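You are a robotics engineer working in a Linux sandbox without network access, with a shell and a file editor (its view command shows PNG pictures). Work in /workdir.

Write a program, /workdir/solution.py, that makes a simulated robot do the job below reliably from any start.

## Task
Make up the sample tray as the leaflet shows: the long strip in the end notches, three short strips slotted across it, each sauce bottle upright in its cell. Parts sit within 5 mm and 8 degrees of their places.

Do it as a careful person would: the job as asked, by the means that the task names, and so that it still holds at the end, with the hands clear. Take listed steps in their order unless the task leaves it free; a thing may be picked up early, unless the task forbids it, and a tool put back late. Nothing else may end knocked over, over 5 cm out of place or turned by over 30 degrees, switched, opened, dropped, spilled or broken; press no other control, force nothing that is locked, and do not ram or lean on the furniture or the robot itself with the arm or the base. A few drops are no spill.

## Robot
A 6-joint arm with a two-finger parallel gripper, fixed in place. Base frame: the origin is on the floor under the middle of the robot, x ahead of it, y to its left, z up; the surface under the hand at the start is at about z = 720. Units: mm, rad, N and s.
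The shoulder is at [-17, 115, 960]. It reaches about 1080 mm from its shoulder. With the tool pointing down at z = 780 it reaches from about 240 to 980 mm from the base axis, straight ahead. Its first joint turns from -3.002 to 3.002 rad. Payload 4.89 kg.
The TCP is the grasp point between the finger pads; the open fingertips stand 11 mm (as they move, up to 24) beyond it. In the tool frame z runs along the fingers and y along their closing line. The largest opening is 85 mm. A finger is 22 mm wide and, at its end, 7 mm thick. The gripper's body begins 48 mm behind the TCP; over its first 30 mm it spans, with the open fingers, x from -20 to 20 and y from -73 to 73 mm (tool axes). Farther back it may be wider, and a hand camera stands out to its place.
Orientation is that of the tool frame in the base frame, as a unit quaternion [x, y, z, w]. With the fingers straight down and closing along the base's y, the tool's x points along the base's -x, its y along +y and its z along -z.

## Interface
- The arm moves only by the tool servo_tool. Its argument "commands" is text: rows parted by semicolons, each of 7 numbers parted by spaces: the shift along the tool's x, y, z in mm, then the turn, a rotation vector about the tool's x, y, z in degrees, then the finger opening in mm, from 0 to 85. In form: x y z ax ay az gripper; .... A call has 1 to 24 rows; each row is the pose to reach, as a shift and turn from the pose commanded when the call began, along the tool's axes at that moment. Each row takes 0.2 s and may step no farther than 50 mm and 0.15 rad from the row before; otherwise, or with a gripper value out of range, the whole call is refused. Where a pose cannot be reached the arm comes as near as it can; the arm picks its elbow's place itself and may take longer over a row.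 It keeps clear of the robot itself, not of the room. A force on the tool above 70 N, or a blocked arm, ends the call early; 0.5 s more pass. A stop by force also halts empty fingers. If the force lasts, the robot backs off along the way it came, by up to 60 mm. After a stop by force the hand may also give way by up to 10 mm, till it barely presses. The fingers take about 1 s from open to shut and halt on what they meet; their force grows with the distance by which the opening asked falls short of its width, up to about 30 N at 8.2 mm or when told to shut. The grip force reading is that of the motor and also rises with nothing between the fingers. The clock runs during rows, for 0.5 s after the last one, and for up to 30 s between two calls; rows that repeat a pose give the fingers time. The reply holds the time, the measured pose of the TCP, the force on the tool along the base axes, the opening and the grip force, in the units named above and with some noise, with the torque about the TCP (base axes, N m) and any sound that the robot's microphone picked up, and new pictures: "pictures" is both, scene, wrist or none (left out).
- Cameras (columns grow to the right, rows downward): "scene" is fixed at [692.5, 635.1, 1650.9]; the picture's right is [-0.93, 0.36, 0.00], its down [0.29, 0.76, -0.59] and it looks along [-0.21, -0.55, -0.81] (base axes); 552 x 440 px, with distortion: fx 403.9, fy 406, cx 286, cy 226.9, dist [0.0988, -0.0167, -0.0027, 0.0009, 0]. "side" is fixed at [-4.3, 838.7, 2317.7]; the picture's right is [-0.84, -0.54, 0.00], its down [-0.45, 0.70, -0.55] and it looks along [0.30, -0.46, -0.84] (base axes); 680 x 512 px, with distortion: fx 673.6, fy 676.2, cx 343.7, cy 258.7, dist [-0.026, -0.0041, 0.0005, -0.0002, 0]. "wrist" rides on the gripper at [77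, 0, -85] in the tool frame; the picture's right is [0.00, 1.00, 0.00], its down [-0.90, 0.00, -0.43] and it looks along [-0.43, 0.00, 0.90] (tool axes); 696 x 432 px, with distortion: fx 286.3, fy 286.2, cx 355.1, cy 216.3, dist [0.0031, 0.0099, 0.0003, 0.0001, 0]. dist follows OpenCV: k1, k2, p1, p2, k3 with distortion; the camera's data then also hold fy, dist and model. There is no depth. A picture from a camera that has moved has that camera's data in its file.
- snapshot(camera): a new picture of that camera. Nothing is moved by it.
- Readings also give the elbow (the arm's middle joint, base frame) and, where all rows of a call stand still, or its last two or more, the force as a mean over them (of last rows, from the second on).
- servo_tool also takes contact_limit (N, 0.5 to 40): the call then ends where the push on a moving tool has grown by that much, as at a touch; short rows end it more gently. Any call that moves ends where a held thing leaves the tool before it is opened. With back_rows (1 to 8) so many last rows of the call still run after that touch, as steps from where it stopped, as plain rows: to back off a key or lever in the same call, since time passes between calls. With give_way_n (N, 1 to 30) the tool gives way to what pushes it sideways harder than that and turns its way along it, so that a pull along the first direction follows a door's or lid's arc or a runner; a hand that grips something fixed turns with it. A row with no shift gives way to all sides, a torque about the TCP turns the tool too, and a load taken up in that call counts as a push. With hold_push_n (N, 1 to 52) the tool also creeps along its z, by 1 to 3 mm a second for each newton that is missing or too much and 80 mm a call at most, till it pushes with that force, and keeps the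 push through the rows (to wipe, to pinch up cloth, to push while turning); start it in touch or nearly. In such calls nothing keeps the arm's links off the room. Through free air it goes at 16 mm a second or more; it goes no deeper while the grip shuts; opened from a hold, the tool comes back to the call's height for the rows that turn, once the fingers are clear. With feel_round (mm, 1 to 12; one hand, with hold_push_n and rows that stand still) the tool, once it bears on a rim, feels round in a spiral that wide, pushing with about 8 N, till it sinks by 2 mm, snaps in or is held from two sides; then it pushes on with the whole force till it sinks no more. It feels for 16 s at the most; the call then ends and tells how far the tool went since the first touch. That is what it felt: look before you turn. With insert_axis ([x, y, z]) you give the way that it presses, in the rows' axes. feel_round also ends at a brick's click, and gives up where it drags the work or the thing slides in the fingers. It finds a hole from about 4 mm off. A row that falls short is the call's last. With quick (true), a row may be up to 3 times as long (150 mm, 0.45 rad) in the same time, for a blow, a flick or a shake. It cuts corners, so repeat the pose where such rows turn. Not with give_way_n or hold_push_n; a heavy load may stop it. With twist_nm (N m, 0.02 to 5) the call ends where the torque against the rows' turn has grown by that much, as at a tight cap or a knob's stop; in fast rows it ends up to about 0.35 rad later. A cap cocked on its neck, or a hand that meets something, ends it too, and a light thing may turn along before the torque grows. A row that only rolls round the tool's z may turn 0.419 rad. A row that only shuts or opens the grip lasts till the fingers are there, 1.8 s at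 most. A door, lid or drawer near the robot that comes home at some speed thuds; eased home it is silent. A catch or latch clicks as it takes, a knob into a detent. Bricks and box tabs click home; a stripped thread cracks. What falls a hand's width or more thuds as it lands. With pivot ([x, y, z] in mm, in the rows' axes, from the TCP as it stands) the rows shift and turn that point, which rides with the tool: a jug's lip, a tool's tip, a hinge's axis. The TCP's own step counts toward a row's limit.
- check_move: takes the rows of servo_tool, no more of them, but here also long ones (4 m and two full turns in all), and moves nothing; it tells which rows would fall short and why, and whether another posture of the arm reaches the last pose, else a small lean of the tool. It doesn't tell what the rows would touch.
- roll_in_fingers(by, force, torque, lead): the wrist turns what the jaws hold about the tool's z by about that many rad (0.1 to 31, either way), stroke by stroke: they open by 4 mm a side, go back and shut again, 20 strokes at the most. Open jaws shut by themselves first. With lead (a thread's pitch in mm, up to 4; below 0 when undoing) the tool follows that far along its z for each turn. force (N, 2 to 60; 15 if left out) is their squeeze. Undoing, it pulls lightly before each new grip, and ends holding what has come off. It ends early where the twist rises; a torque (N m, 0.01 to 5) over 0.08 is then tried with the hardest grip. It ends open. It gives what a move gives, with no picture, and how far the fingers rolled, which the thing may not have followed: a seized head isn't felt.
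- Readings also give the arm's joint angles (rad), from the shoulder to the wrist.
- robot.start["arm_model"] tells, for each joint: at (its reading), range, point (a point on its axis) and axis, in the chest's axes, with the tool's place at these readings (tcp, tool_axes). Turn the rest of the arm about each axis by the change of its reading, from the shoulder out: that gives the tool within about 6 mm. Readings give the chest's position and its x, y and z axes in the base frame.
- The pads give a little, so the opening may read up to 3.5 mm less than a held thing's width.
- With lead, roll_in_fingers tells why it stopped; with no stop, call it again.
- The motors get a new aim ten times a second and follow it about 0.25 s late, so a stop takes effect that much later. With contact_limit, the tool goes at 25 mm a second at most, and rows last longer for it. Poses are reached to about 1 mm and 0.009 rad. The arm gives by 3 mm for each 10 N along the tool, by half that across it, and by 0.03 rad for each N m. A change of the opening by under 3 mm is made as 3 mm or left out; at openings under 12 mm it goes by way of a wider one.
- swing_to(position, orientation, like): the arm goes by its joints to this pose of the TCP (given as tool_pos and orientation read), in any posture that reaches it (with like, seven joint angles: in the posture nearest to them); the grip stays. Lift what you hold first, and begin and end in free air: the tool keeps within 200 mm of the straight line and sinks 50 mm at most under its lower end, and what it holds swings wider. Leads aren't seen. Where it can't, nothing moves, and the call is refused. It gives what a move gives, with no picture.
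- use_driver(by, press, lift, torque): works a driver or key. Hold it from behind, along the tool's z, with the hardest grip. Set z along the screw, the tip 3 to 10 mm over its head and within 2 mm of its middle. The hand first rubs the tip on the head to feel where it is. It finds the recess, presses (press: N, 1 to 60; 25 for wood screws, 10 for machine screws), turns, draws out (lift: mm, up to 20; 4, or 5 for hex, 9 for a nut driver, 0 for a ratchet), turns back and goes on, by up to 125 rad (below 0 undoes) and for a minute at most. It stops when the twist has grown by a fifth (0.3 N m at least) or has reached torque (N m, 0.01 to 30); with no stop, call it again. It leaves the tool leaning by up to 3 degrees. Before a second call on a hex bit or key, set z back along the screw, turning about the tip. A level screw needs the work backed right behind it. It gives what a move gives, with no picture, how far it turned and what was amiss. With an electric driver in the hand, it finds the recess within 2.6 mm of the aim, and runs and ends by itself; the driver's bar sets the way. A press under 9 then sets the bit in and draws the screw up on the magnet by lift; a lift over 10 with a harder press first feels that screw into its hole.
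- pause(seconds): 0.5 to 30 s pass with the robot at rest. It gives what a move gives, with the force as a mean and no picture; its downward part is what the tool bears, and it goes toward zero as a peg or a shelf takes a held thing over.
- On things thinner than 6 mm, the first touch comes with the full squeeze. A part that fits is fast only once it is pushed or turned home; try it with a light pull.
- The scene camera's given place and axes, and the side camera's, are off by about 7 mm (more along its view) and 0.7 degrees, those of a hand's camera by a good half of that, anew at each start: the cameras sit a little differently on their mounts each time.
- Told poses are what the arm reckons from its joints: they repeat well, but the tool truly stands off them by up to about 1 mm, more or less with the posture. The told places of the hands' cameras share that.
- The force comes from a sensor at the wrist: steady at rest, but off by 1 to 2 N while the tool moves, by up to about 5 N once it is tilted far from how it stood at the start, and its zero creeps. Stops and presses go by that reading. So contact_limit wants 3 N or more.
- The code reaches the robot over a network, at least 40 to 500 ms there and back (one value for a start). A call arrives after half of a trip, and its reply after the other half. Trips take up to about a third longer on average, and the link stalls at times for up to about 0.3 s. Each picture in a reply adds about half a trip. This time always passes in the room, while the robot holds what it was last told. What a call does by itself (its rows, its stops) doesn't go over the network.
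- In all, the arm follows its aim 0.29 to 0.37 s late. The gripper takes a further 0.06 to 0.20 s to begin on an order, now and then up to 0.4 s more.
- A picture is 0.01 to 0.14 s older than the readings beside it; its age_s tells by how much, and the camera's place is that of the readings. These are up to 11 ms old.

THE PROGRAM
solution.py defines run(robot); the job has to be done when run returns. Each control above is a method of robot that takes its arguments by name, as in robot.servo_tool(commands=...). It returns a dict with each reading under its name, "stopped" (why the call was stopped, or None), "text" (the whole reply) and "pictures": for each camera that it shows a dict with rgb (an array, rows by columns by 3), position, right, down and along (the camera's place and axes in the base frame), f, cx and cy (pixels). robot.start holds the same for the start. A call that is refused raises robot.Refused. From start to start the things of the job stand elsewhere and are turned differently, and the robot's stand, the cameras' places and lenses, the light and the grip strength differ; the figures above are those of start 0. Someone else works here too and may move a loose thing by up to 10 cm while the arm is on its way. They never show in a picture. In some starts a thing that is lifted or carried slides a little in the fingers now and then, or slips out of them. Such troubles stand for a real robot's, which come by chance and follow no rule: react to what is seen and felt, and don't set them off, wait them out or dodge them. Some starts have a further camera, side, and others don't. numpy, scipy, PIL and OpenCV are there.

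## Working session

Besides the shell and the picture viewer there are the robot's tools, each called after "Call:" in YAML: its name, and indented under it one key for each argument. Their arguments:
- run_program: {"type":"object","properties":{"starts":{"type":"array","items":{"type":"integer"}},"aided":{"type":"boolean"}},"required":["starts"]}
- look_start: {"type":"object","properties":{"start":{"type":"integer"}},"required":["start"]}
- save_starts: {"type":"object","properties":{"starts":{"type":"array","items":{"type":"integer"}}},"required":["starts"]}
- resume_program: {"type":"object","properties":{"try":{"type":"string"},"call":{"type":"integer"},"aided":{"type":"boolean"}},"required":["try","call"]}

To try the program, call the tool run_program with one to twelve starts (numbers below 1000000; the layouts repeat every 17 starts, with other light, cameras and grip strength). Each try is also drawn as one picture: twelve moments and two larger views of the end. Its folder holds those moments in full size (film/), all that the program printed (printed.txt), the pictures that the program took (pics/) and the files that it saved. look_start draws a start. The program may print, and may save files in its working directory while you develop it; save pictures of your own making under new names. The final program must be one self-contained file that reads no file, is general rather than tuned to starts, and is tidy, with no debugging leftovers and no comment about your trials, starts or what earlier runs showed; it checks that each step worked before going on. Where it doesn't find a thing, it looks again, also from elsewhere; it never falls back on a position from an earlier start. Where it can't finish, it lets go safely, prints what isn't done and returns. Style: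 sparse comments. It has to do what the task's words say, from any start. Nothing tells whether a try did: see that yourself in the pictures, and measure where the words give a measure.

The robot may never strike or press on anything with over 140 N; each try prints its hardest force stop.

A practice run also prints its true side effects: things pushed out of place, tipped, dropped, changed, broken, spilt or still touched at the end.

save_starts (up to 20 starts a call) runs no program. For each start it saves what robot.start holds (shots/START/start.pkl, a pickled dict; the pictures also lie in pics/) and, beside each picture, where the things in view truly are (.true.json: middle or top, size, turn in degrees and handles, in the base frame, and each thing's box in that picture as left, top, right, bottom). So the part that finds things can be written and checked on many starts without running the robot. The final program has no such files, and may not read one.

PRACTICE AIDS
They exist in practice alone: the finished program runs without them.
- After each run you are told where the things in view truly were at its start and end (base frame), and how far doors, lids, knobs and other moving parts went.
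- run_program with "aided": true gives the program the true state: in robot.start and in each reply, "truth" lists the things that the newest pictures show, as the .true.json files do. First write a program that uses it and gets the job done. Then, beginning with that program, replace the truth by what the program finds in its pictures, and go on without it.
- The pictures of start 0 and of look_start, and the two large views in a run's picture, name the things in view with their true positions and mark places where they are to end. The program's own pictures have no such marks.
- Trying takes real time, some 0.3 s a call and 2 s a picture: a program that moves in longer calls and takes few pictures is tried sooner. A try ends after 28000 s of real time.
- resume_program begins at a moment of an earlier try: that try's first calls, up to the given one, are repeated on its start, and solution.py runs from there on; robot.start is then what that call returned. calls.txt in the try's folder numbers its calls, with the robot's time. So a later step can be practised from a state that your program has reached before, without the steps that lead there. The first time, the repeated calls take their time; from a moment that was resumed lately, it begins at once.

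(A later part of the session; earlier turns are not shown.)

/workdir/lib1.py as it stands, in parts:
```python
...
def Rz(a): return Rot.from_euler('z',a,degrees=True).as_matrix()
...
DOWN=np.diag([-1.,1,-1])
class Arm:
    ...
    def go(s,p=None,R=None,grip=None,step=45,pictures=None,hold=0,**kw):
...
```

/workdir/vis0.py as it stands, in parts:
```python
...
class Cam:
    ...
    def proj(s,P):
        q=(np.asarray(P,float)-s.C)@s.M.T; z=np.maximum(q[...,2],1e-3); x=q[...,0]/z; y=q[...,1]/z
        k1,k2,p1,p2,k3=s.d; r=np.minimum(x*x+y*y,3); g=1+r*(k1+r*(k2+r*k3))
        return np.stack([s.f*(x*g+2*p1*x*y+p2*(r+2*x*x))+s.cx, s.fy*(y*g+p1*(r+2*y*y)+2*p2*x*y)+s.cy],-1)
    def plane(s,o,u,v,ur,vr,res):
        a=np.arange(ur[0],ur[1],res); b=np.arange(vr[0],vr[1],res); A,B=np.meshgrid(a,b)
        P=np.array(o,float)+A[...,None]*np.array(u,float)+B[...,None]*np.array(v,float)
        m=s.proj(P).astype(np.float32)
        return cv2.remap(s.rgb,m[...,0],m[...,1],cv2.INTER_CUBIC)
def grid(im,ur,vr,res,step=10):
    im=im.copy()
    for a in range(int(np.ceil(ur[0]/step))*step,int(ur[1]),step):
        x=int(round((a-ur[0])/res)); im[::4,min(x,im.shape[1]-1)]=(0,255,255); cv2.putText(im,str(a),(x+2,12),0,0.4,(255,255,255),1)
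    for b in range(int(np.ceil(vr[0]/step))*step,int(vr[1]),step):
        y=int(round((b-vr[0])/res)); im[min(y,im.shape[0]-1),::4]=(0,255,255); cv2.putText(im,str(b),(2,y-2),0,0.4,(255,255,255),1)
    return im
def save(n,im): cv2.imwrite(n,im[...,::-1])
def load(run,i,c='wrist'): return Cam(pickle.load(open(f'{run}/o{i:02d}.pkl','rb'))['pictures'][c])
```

View /workdir/pics/m.png

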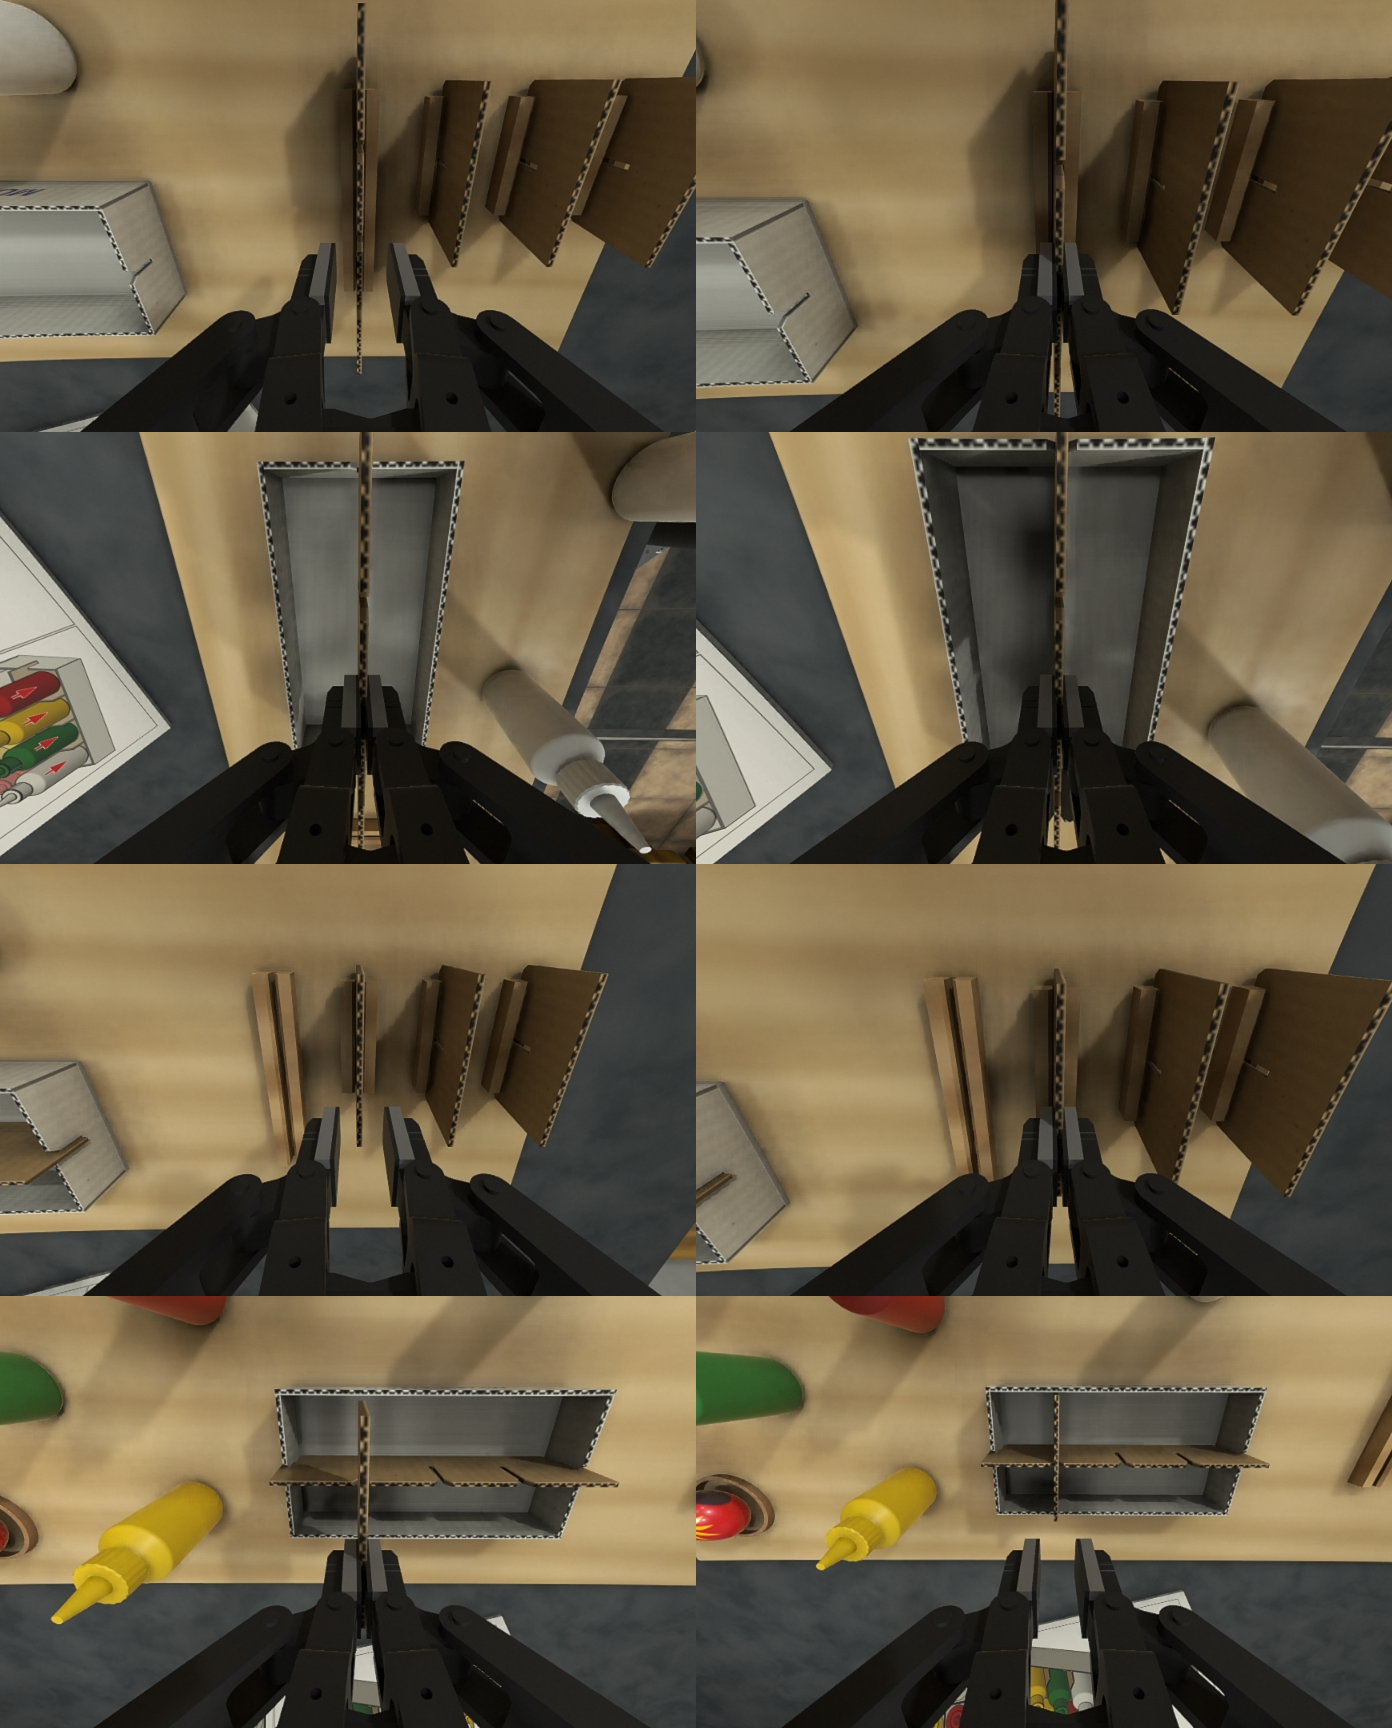

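```bash
cd /workdir; python3 -c "
from vis0 import *
ims=[]
for s in range(17):
    d=pickle.load(open(f'shots/{s}/start.pkl','rb'))
    c=Cam(d['pictures']['wrist']); R=Rot.from_quat(d['orientation']).as_matrix()
    if s<5: print(s,(R.T@(c.C-d['tool_pos'])).round(1),(c.M@R).round(3).tolist(),c.f,c.cx,c.cy,c.d)
    ims.append(cv2.resize(c.rgb,None,fx=0.6,fy=0.6,interpolation=cv2.INTER_AREA))
ims+=[ims[0]*0]*3
save('pics/m.png',np.vstack([np.hstack(ims[4*i:4*i+4]) for i in range(5)]))
r='runs/004_start2'
a=load(r,0).rgb[230:432,130:330]; b=load(r,5).rgb[230:432,260:460]; c=load(r,8).rgb[230:432,260:460]
g=lambda a:(255*(a/255.)**0.6).astype(np.uint8)
save('pics/m2.png',cv2.resize(g(np.hstack([a,b,c])),None,fx=3,fy=3,interpolation=cv2.INTER_CUBIC))
"
```

```text
0 [ 76.7   0.2 -84. ] [[-0.001, 1.0, 0.001], [-0.903, -0.0, -0.429], [-0.429, -0.001, 0.903]] 286.3 355.1 216.3 [0.0031 0.0099 0.0003 0.0001 0.    ]
1 [ 77.    0.1 -83.7] [[0.001, 1.0, -0.0], [-0.903, 0.0, -0.43], [-0.43, 0.001, 0.903]] 286.3 355.1 216.3 [0.0031 0.0099 0.0003 0.0001 0.    ]
2 [ 76.8  -0.1 -83.2] [[-0.002, 1.0, 0.001], [-0.903, -0.001, -0.43], [-0.43, -0.001, 0.903]] 286.3 355.1 216.3 [0.0031 0.0099 0.0003 0.0001 0.    ]
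3 [ 76.6   0.4 -83.6] [[0.002, 1.0, 0.002], [-0.903, 0.003, -0.429], [-0.429, -0.001, 0.903]] 286.3 355.1 216.3 [0.0031 0.0099 0.0003 0.0001 0.    ]
4 [ 76.9   0.1 -83.6] [[0.002, 1.0, 0.002], [-0.903, 0.002, -0.429], [-0.429, -0.001, 0.903]] 286.3 355.1 216.3 [0.0031 0.0099 0.0003 0.0001 0.    ]
```

View /workdir/pics/m.png

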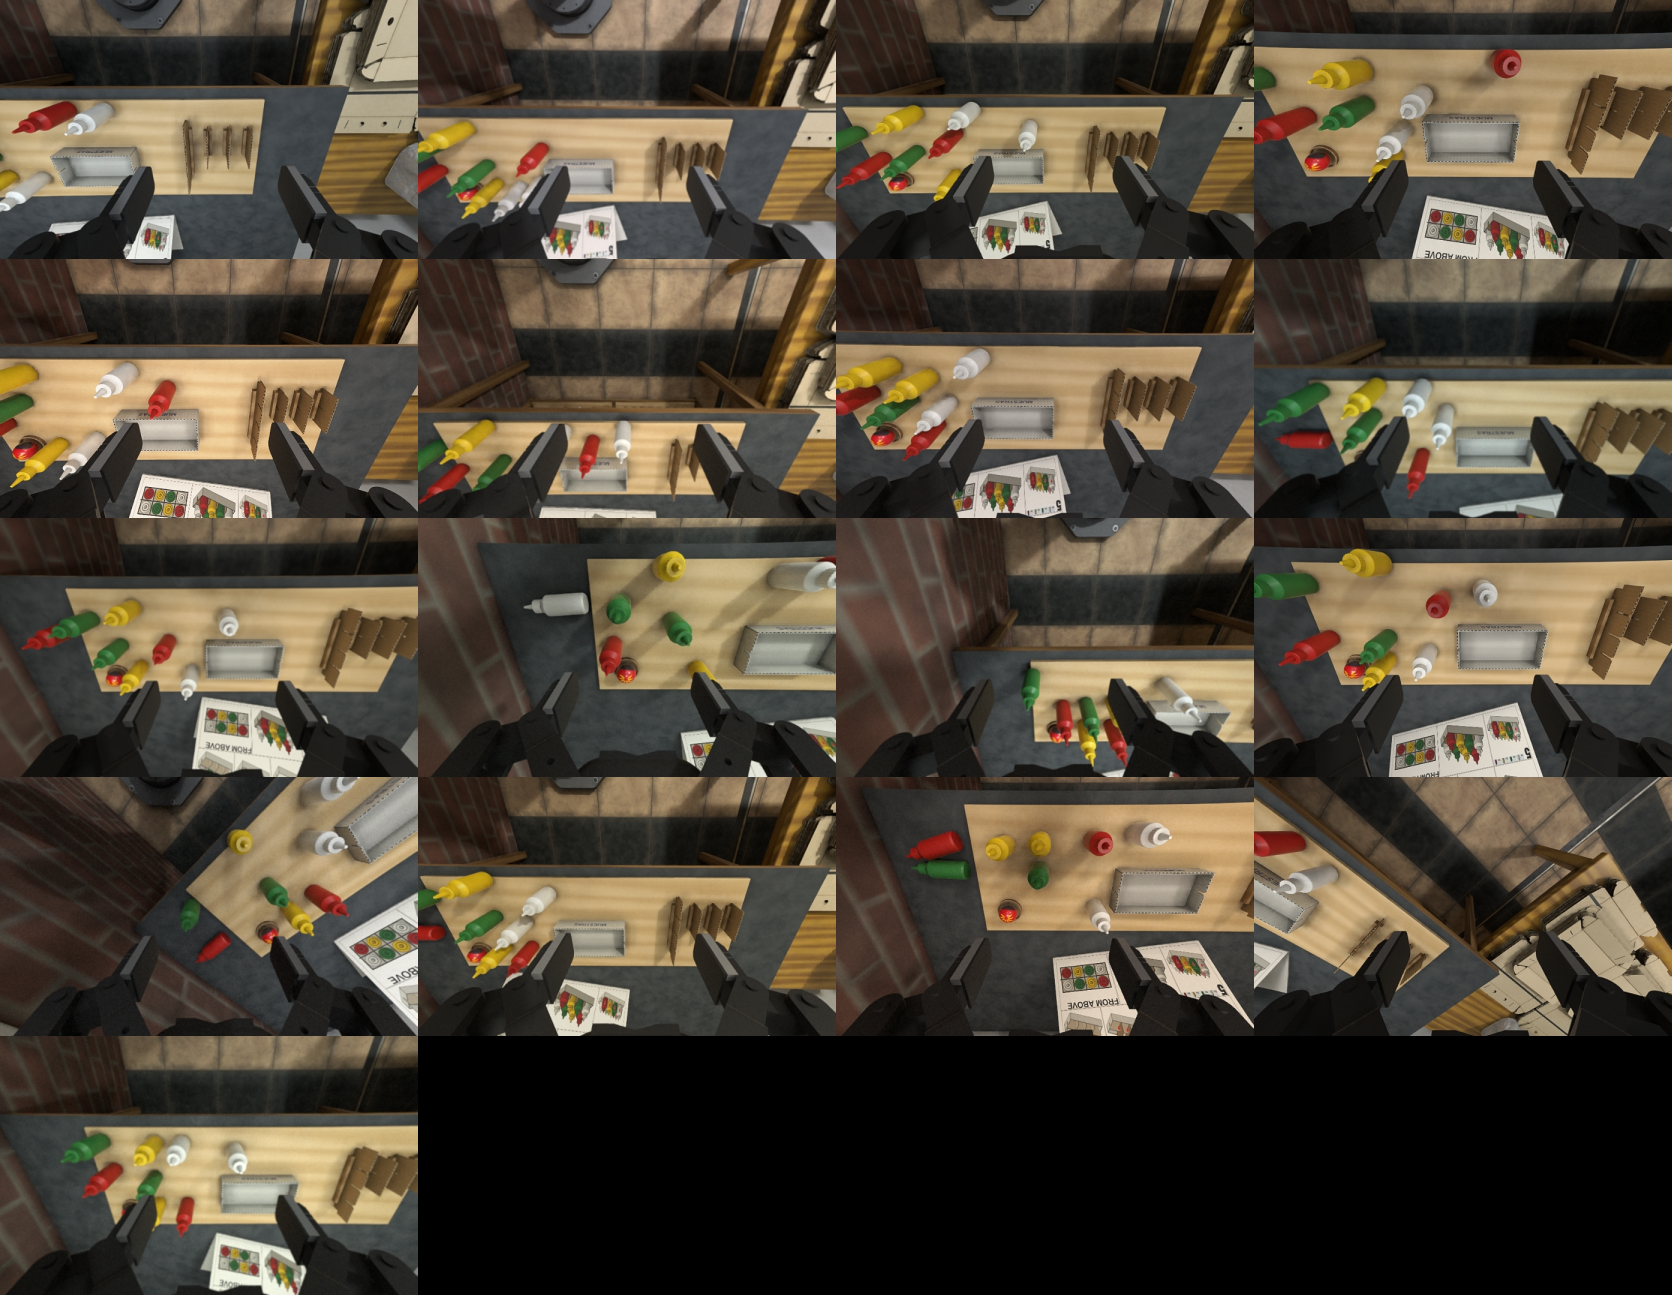

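View /workdir/pics/m2.png

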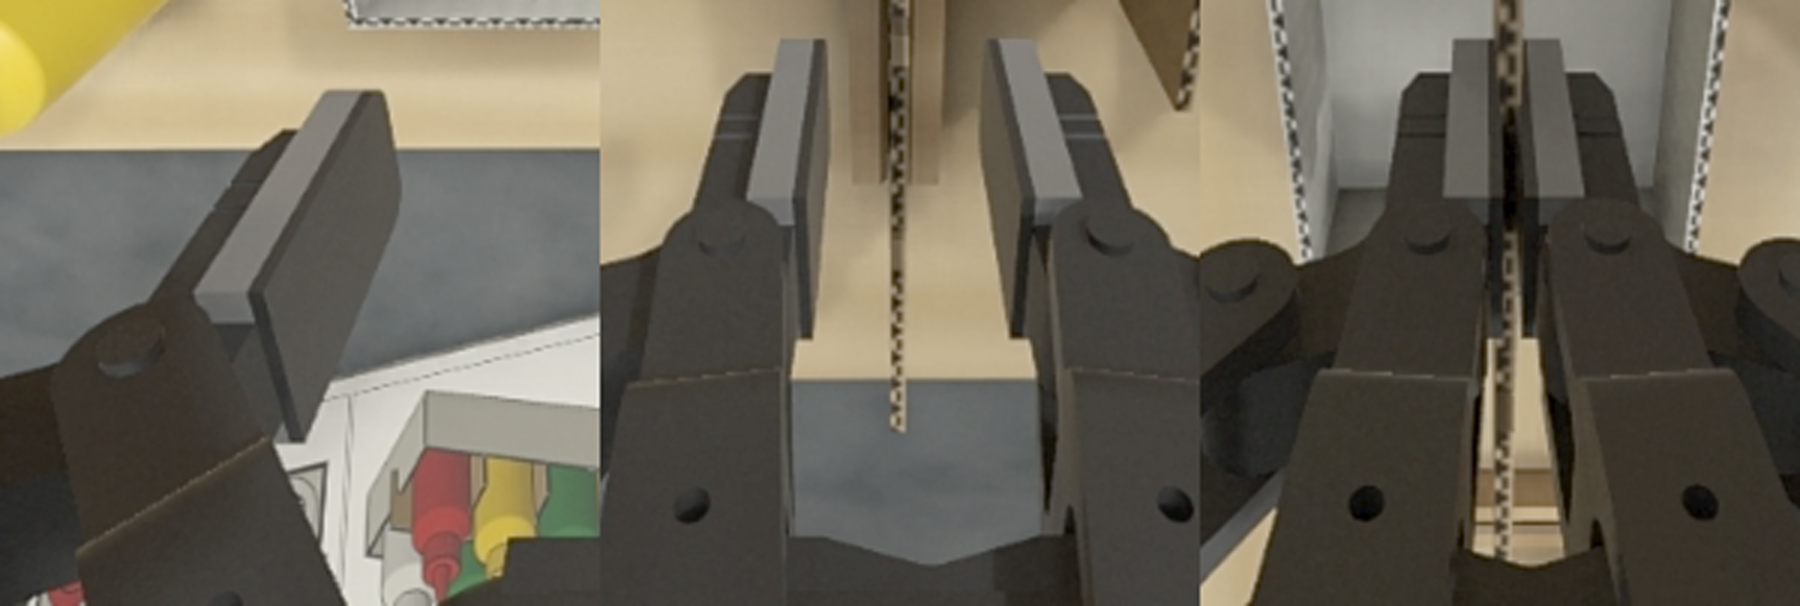

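```bash
cd /workdir; python3 -c "
from vis0 import *
import json
ims=[]
for s in (9,14,12):
    d=pickle.load(open(f'shots/{s}/start.pkl','rb'))
    t=[t for t in json.load(open(f'shots/{s}/pics/000_scene.true.json'))['things'] if t['name'].startswith('long')][0]
    a=np.radians(t['yaw']); ex=np.array([np.cos(a),np.sin(a),0]); ey=np.array([-np.sin(a),np.cos(a),0])
    o=np.array(t['centre'])+10*ex-235*ey; o[2]=720
    g=lambda a:(255*(a/255.)**0.6).astype(np.uint8)
    ims.append(grid(g(Cam(d['pictures']['wrist']).plane(o,ey,ex,(-700,-300),(-250,250),0.8)),(-700,-300),(-250,250),0.8,50))
A=np.hstack(ims); ims=[]
for s in (13,11,14):
    d=pickle.load(open(f'shots/{s}/start.pkl','rb'))
    t=[t for t in json.load(open(f'shots/{s}/pics/000_scene.true.json'))['things'] if t['name'].startswith('long')][0]
    a=np.radians(t['yaw']); ex=np.array([np.cos(a),np.sin(a),0]); ey=np.array([-np.sin(a),np.cos(a),0])
    o=np.array(t['centre'])+10*ex-235*ey-615*ey; o[2]=720
    ims.append(grid(g(Cam(d['pictures']['scene']).plane(o,ex,[0,0,-1],(-500,500),(-700,100),2)),(-500,500),(-700,100),2,100))
save('pics/m.png',np.vstack([A,np.hstack(ims)]))
r='runs/004_start2'
for i in range(0,12):
    d=pickle.load(open(f'{r}/o{i:02d}.pkl','rb')); c=Cam(d['pictures']['wrist']); R=Rot.from_quat(d['orientation']).as_matrix()
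    print(i,(R.T@(c.C-d['tool_pos'])).round(1),d['finger_gap'],d['joint angles'])
"
```

```text
0 [ 77.1   0.  -83.5] 85.3 [-0.082, 0.471, 0.0, 1.627, 2.098, 1.571, -0.08]
1 [ 76.9   0.  -83.6] 85.3 [-0.082, 0.471, 0.0, 1.625, 2.094, 1.569, -1.651]
2 [ 77.1  -0.5 -83.6] 85.3 [-0.08, 0.471, 0.0, 1.627, 2.096, 1.573, 1.489]
3 [ 76.5   0.1 -83.7] 85.3 [-0.066, 0.826, 0.0, 0.967, 1.356, 1.595, -0.061]
4 [ 77.    0.3 -84. ] 85.3 [-0.11, 0.194, 0.0, 2.115, 2.655, 1.534, -0.105]
5 [ 77.   -0.  -83.4] 23.5 [0.286, 0.635, 0.0, 1.562, 2.201, 1.571, 0.288]
6 [ 77.    0.1 -83.6] 2.9 [0.286, 0.684, 0.0, 1.581, 2.269, 1.573, 0.288]
7 [ 77.1  -0.1 -84. ] 2.9 [0.286, 0.548, 0.0, 1.499, 2.051, 1.571, 0.29]
8 [ 76.9   0.1 -83.3] 2.9 [-0.08, 0.541, 0.0, 1.677, 2.218, 1.573, -1.648]
9 [ 77.    0.3 -83.5] 2.9 [-0.082, 0.616, 0.0, 1.703, 2.321, 1.569, -1.648]
10 [ 76.6   0.4 -83.5] 20.0 [-0.082, 0.469, 0.0, 1.627, 2.098, 1.569, -1.648]
11 [ 77.1   0.  -83.2] 20.0 [0.36, 0.665, 0.0, 1.51, 2.178, 1.567, 0.36]
```

View /workdir/pics/m.png

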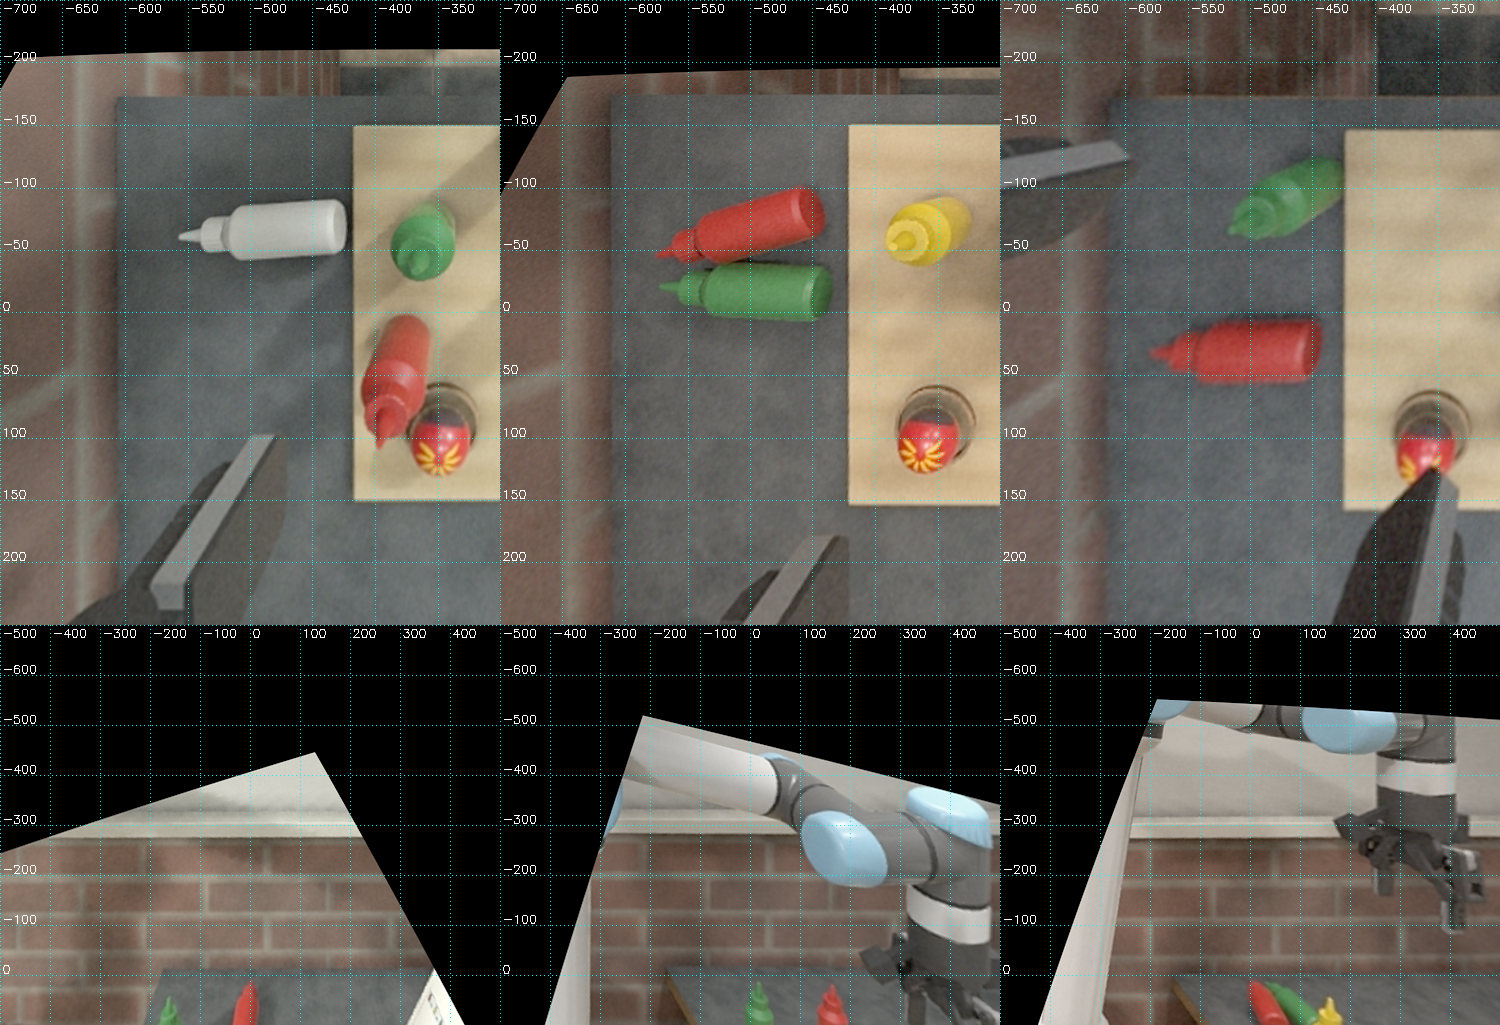

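```bash
cd /workdir; cat > cal0.py <<'E'
from vis0 import *
from scipy.optimize import least_squares
from scipy.ndimage import gaussian_filter1d
import copy,sys
def corr(c,x):
    d=copy.copy(c); d.C=c.C+c.M.T@x[:3]; d.M=Rot.from_rotvec(x[3:6]/100).as_matrix()@c.M; return d
def rim(t):
    P=[];T=[];N=[]
    for s in (-1,1):
        for a in np.arange(-88,89,8): P.append([s*48.5,a,0]);T.append([0,1,0]);N.append([s,0,0])
        for a in (-42,-35,-28,-21,-14,14,21,28,35,42): P.append([a,s*95.5,0]);T.append([1,0,0]);N.append([0,s,0])
    R=Rot.from_euler('z',t[3]/100).as_matrix()
    return np.array(P)@R.T+t[:3],np.array(T)@R.T,np.array(N)@R.T
def find(c,P,T,N,rng):
    p=c.proj(P); t=c.proj(P+T)-p; t/=np.linalg.norm(t,axis=1)[:,None]; n=np.c_[-t[:,1],t[:,0]]
    n*=np.sign(((c.proj(P+N)-p)*n).sum(1))[:,None]
    s=np.arange(-rng-3,rng+3.01,0.25); w=np.arange(-3,4)
    G=(p[:,None,None]+s[None,:,None,None]*n[:,None,None]+w[None,None,:,None]*t[:,None,None]).astype(np.float32)
    f=c.rgb.astype(np.float32); F=f[...,0]-f[...,2]
    v=cv2.remap(F,G[...,0].reshape(len(p),-1),G[...,1].reshape(len(p),-1),cv2.INTER_CUBIC).reshape(G.shape[:3]).mean(2)
    g=gaussian_filter1d(v,4,axis=1,order=1)*4
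    k=g[:,12:-12].argmax(1)+12; i=np.arange(len(p)); a,b,d=g[i,k-1],g[i,k],g[i,k+1]
    off=s[k]+0.25*0.5*(a-d)/np.minimum(a-2*b+d,-1e-6)
    ok=(b>6)&(p[:,0]>5)&(p[:,0]<690)&(p[:,1]>5)&(p[:,1]<426)&(((c.C-P)*N).sum(1)<0)
    return p+off[:,None]*n,n,ok
def calib(cs,t0,verbose=True):
    x=np.r_[np.zeros(6),t0,0]
    for rng in (14,6,3,2):
        P,T,N=rim(x[6:10]); obs=[find(corr(c,x),P,T,N,rng) for c in cs]
        def res(x,split=False):
            P,T,N=rim(x[6:10])
            r=[(((corr(c,x).proj(P)-q)*n).sum(1)+x[10])[ok] for c,(q,n,ok) in zip(cs,obs)]
            return r if split else np.concatenate(r+[x[:3]/20,x[3:6]/3])
        x=least_squares(res,x,loss='cauchy',f_scale=max(0.5,rng/6)).x
    print(x.round(2),[(len(r),np.median(abs(r)).round(2)) for r in res(x,True)])
    return x
if __name__=='__main__':
    r='runs/004_start2'
    cs=[load(r,i) for i in range(5)]
    x=calib(cs,[700,82,774,0])
    calib(cs[:3],[700,82,774,0])
    r='runs/003_start2'
    cs2=[load(r,i) for i in (3,4,10,9)]
    calib(cs2,[700,82,774,0])
    x=calib(cs+cs2,[700,82,774,0])
    np.save('x2.npy',x)
    Rn=np.array([[0,1,0],[-0.903,0,-0.4296],[-0.4296,0,0.903]]); u,_,v=np.linalg.svd(Rn); Rn=u@v
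    for i in range(12):
        d=pickle.load(open(f'runs/004_start2/o{i:02d}.pkl','rb')); c=Cam(d['pictures']['wrist']); R=c.M.T@Rn
        print(i,(R.T@(c.C-d['tool_pos'])).round(2),np.degrees(Rot.from_matrix(R.T@Rot.from_quat(d['orientation']).as_matrix()).as_rotvec()).round(2))
E
python3 cal0.py
```

```text
[-1.6100e+00  3.0200e+00 -1.3500e+00 -0.0000e+00  4.0000e-01 -1.8900e+00
  6.9994e+02  8.1680e+01  7.7272e+02 -2.3600e+00  1.4000e-01] [(43, np.float64(0.07)), (66, np.float64(0.1)), (66, np.float64(0.09)), (59, np.float64(0.11)), (43, np.float64(0.22))]
[-2.2500e+00  1.6300e+00  4.5000e-01  2.4000e-01 -1.1000e-01 -6.0000e-02
  6.9993e+02  8.1650e+01  7.7076e+02 -4.6000e-01  1.0000e-01] [(43, np.float64(0.1)), (66, np.float64(0.07)), (66, np.float64(0.06))]
[-3.2800e+00 -4.1700e+00  1.2370e+01  3.1000e-01 -4.6000e-01  6.0000e-02
  7.0017e+02  8.1810e+01  7.5669e+02 -1.6000e-01  5.1000e-01] [(43, np.float64(0.06)), (66, np.float64(0.08)), (34, np.float64(0.06)), (33, np.float64(0.05))]
[-3.0800e+00  2.5200e+00 -1.6500e+00  2.3000e-01 -4.3000e-01  1.0000e-02
  6.9998e+02  8.1740e+01  7.7242e+02 -2.3000e-01  3.7000e-01] [(43, np.float64(0.04)), (66, np.float64(0.15)), (66, np.float64(0.15)), (59, np.float64(0.13)), (43, np.float64(0.26)), (43, np.float64(0.16)), (66, np.float64(0.09)), (34, np.float64(0.32)), (33, np.float64(0.09))]
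0 [ 76.99  -0.14 -83.6 ] [-0.04  0.07 -0.09]
1 [ 76.86  -0.13 -83.63] [ 0.01  0.01 -0.12]
2 [ 76.95  -0.77 -83.73] [-0.01  0.09 -0.18]
3 [ 7.649e+01 -7.000e-02 -8.375e+01] [-0.01 -0.   -0.11]
4 [ 77.03  -0.16 -83.93] [-0.13 -0.03 -0.22]
5 [ 76.97  -0.2  -83.41] [-0.07  0.04 -0.07]
6 [ 76.94  -0.25 -83.64] [-0.11  0.06 -0.18]
7 [ 77.06  -0.35 -84.02] [-0.08  0.05 -0.09]
8 [ 76.84  -0.19 -83.37] [ 0.03  0.07 -0.23]
9 [ 7.701e+01  3.000e-02 -8.348e+01] [ 0.05 -0.02 -0.22]
10 [ 76.64   0.16 -83.46] [ 0.07 -0.04 -0.23]
11 [ 77.07  -0.19 -83.21] [-0.07  0.04 -0.09]
```

```bash
cd /workdir; cat > t1.py <<'E'
from vis0 import *
import re
np.set_printoptions(suppress=True,precision=2,linewidth=160)
L=[l for l in open('runs/004_start2/printed.txt') if ' pic ' in l]
ds=[pickle.load(open(f'runs/004_start2/o{i:02d}.pkl','rb')) for i in range(len(L))]
Rn=Rot.from_matrix([Cam(d['pictures']['wrist']).M@Rot.from_quat(d['orientation']).as_matrix() for d in ds]).mean().as_matrix()
print(Rn.round(4).tolist())
off=np.mean([(Cam(d['pictures']['wrist']).M.T@Rn).T@(Cam(d['pictures']['wrist']).C-d['tool_pos']) for d in ds],0); print(off)
for l,d in zip(L,ds):
    cp=np.array(re.match(r'go \[(.*?)\]',l).group(1).split(),float)
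    c=Cam(d['pictures']['wrist']); R=c.M.T@Rn
    print(cp,'tool',np.array(d['tool_pos'])-cp,'cam',c.C-R@off-cp,np.degrees(Rot.from_matrix(R@np.diag([-1,1,-1])).as_rotvec()))
E
python3 t1.py
```

```text
[[-0.0026, 1.0, 0.0009], [-0.9027, -0.0019, -0.4302], [-0.4302, -0.0019, 0.9027]]
[ 76.97   0.08 -83.61]
[700.  82. 900.] tool [ 0.5  0.2 -0.2] cam [ 0.43  0.24 -0.26] [ 0.01 -0.04 -0.06]
[700.  82. 900.] tool [ 0.5  0.3 -0.2] cam [ 0.45  0.36 -0.23] [ 0.15  0.06 89.95]
[700.  82. 900.] tool [ 0.4  0.2 -0.4] cam [-0.18  0.23 -0.33] [ -0.14  -0.07 -89.95]
[750.  82. 900.] tool [0.5 0.5 0.5] cam [0.93 0.61 0.4 ] [ 0.28 25.    0.02]
[620.  82. 920.] tool [ 0.2 -0.1 -0.1] cam [ 0.   -0.07  0.11] [ -0.18 -19.97   0.14]
[665. 317. 830.] tool [0.3 0.2 0.1] cam [ 0.25  0.19 -0.14] [-0.02 -0.12 -0.15]
[665. 317. 796.] tool [0.3 0.3 0.1] cam [0.28 0.24 0.08] [-0.06 -0.14 -0.15]
[665. 317. 900.] tool [0.3 0.6 0.5] cam [0.16 0.43 0.86] [-0.04 -0.13 -0.17]
[700.  82. 845.] tool [0.2 0.4 0.5] cam [0.21 0.48 0.21] [-0.05  0.16 89.75]
[700.  82. 793.] tool [1.3 0.5 5.1] cam [1.08 0.41 4.93] [ 0.03 -0.01 89.76]
[700.  82. 900.] tool [ 0.4  0.6 -0.2] cam [ 0.06  0.88 -0.4 ] [ 0.03  0.02 89.76]
[655. 367. 830.] tool [-0.4  0.5  0.8] cam [-0.55  0.5   0.35] [ 0.21 -0.12  0.06]
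[655. 367. 796.] tool [0.1 0.  0.3] cam [-0.1   0.12  0.2 ] [ 0.18 -0.16  0.03]
[720.  35. 862.] tool [0.2 0.2 0.3] cam [0.05 0.27 0.05] [-0.12 -0.12  0.09]
[720.  35. 900.] tool [-0.2 -0.4  0.5] cam [-0.22 -0.36  0.57] [-0.12 -0.21  0.07]
[655. 417. 830.] tool [0.6 0.1 1.1] cam [ 0.65 -0.13  1.5 ] [0.16 0.29 0.02]
[655. 417. 796.] tool [0.5 0.1 1.1] cam [0.77 0.   1.23] [0.16 0.27 0.04]
[720.  82. 862.] tool [ 0.1 -0.1  0.5] cam [ 0.2  -0.2   0.55] [0.17 0.26 0.03]
[720.  82. 900.] tool [-0.6  0.  -0.6] cam [-0.59 -0.11 -0.54] [0.17 0.25 0.02]
[655. 467. 830.] tool [ 0.1  0.  -1.2] cam [-0.1 -0.1 -1.2] [-0.21 -0.15 -0.  ]
[655. 467. 796.] tool [ 0.1 -0.2 -1.1] cam [ 0.07 -0.01 -1.03] [-0.22 -0.13 -0.01]
[720. 129. 862.] tool [-0.2  0.1  0.2] cam [-0.4   0.23  0.31] [-0.2  -0.16  0.01]
[720. 129. 900.] tool [-0.6 -0.1  0.1] cam [-0.38  0.05  0.21] [-0.19 -0.24  0.  ]
```

```bash
cd /workdir; cat > t2.py <<'E'
from cal0 import *
x=np.load('x2.npy')
r='runs/004_start2'
out=[]
for i,b in ((8,[578,141,732]),(13,[741,-96,732]),(14,[741,-96,732])):
    c=corr(load(r,i),x); d=np.array(b)-c.C; u=np.cross(d,[0,0,1]); u/=np.linalg.norm(u)
    out.append(grid(c.plane(b,u,[0,0,-1],(-35,35),(-150,40),0.2),(-35,35),(-150,40),0.2))
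d=pickle.load(open('shots/9/start.pkl','rb')); c=Cam(d['pictures']['wrist'])
out.append(grid(c.plane([557,-358+62,740],[1,0,0],[0,1,0],(-35,35),(-150,40),0.2),(-35,35),(-150,40),0.2))
c=corr(load(r,11),x)
A=grid(c.plane([635,465.5,734],[1,0,0],[0,0,-1],(-60,60),(-70,10),0.2),(-60,60),(-70,10),0.2)
c=corr(load(r,15),x)
B=grid(c.plane([635,465.5,734],[1,0,0],[0,0,-1],(-60,60),(-70,10),0.2),(-60,60),(-70,10),0.2)
g=lambda a:(255*(a/255.)**0.6).astype(np.uint8)
save('pics/m.png',np.hstack(out+[np.vstack([g(A),g(B),A[:150]*0])]))
E
python3 t2.py
```

```text
(no output)
```

View /workdir/pics/m.png

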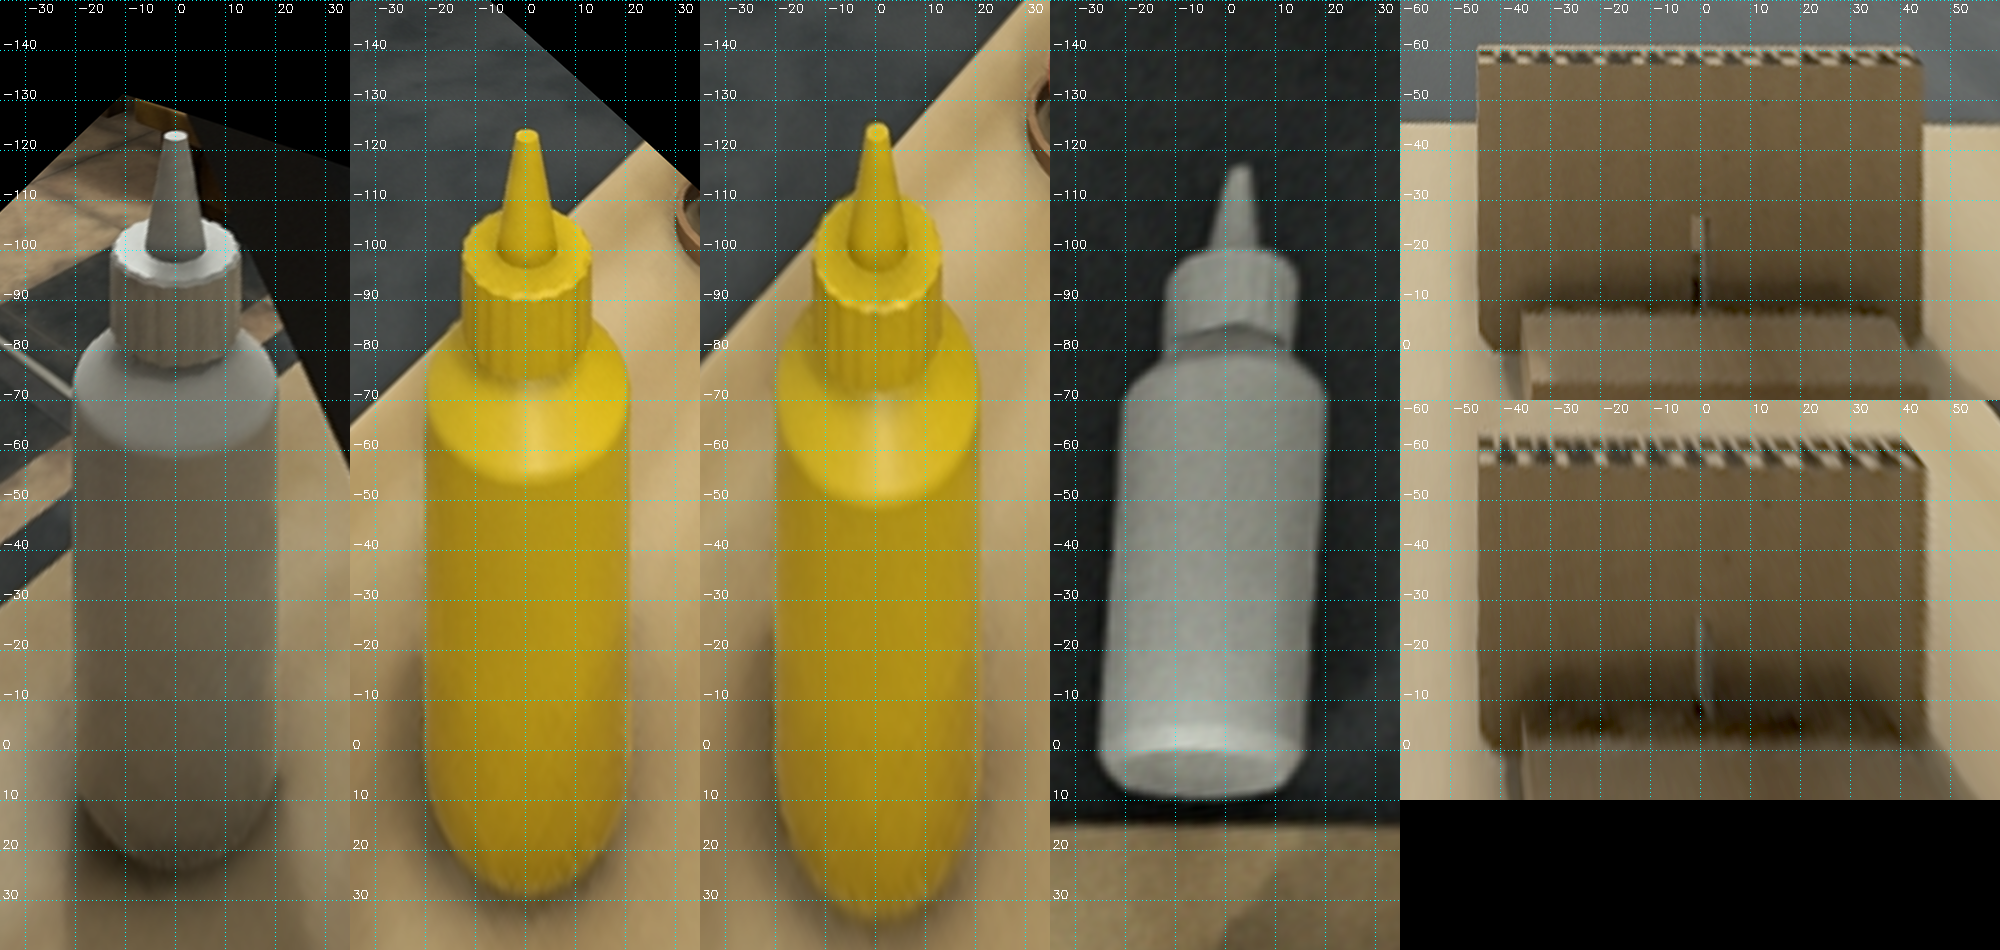

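```bash
cd /workdir; cat lib1.py > solution.py; cat >> solution.py <<'E'
def things(a,n): return [t for t in a.o['truth'] if n in t['name']]
def inhand(a,n,tag):
    t=min(things(a,n),key=lambda t:np.linalg.norm(np.array(t['centre'])-a.p),default=None)
    if t is None: print('@@',tag,n,'not seen'); return
    print('@@',tag,n,(a.R.T@(np.array(t['centre'])-a.p)).round(1),'yaw',t['yaw'],'tilt',t['tilt'],'gap',a.o['finger_gap'],'F',a.o['force'],'t',a.o['t'],t['centre'])
def run(robot):
    a=Arm(robot); a.log=lambda tag,l=a.log: l(tag) if a.o.get('pictures') or a.o['stopped'] else None
    T=robot.start['truth']
    L=[t for t in T if 'long' in t['name']][0]; yaw=L['yaw']; B=Rz(yaw); L=np.array(L['centre']); 
    o=L+B@[35,-235,0]; o[2]=0
    W=lambda x,y,z:o+B@[x,y,z]
    D=B@DOWN
    a.go([a.p[0],a.p[1],1000]); a.go(W(-35,235,900),D,grip=22); a.go(W(-35,235,830),pictures='wrist'); inhand(a,'long','hover')
    a.go(W(-35,235,796),step=10); a.go(grip=0); a.go(W(-35,235,830),step=10); a.go(W(-35,235,930)); inhand(a,'long','lift')
    s=90 if yaw>=0 else -90
    a.go(W(0,0,930),Rz(s)@D); a.go(W(0,0,845),pictures='wrist'); inhand(a,'long','over')
    a.go(W(0,0,796),step=4,contact_limit=5); a.go(grip=18); a.go(W(0,0,900))
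    for k in range(3):
        y=285+50*k; Y=47*(k-1)
        a.go(W(-45,y,900),D,grip=20); a.go(W(-45,y,796),step=20); a.go(grip=0)
        a.go(W(-45,y,830),step=10); a.go(W(-45,y,900)); a.go(W(20,Y,900)); a.go(W(20,Y,862),pictures='wrist'); inhand(a,'short','over')
        a.go(W(20,Y,796),step=4,contact_limit=5); a.go(grip=16); a.go(W(20,Y,900))
    a.go(W(0,-250,1050),grip=60,pictures='both')
    print('@@',[(t['name'][:6],(B.T@(t['centre']-o)).round().tolist(),t['tilt']) for t in a.o['truth']])
    bs=[t for t in a.o['truth'] if 'sauce' in t['name'] and t['tilt']<5]
    for x,row in ((23.5,['red','yellow','green','white']),(-23.5,['white','green','yellow','red'])):
        for y,col in zip((70.5,23.5,-23.5,-70.5),row):
            c=[t for t in bs if col in t['name']]
            if not c: continue
            t=c[0]; bs.remove(t); p=np.array(t['centre'])
            a.go([p[0],p[1],985],D,grip=50); a.go([p[0],p[1],900],pictures='wrist'); inhand(a,col,'hover')
            q=np.array(min(things(a,col),key=lambda t:np.linalg.norm(np.array(t['centre'])-p))['centre'])
            if np.linalg.norm(q-p)>3: print('@@ MOVED',p,q); p=q; a.go([p[0],p[1],900])
            a.go(p+[0,0,45],step=20); a.go(grip=0); a.go([p[0],p[1],985],step=30); inhand(a,col,'lift')
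            a.go(W(x,y,985)); a.go(W(x,y,910),pictures='wrist'); inhand(a,col,'over')
            if a.o['finger_gap']<15: print('@@ LOST'); robot.snapshot(camera='scene'); a.go(W(x,y,985)); continue
            a.go(W(x,y,840),step=4,contact_limit=5); inhand(a,col,'in'); a.go(grip=38); a.go(W(x,y,985))
    a.go(W(0,0,1000),grip=85,pictures='both')
    print('@@',[(t['name'][:6],(B.T@(t['centre']-o)).round().tolist(),t['tilt']) for t in a.o['truth']])
E
```

```text
(no output)
```

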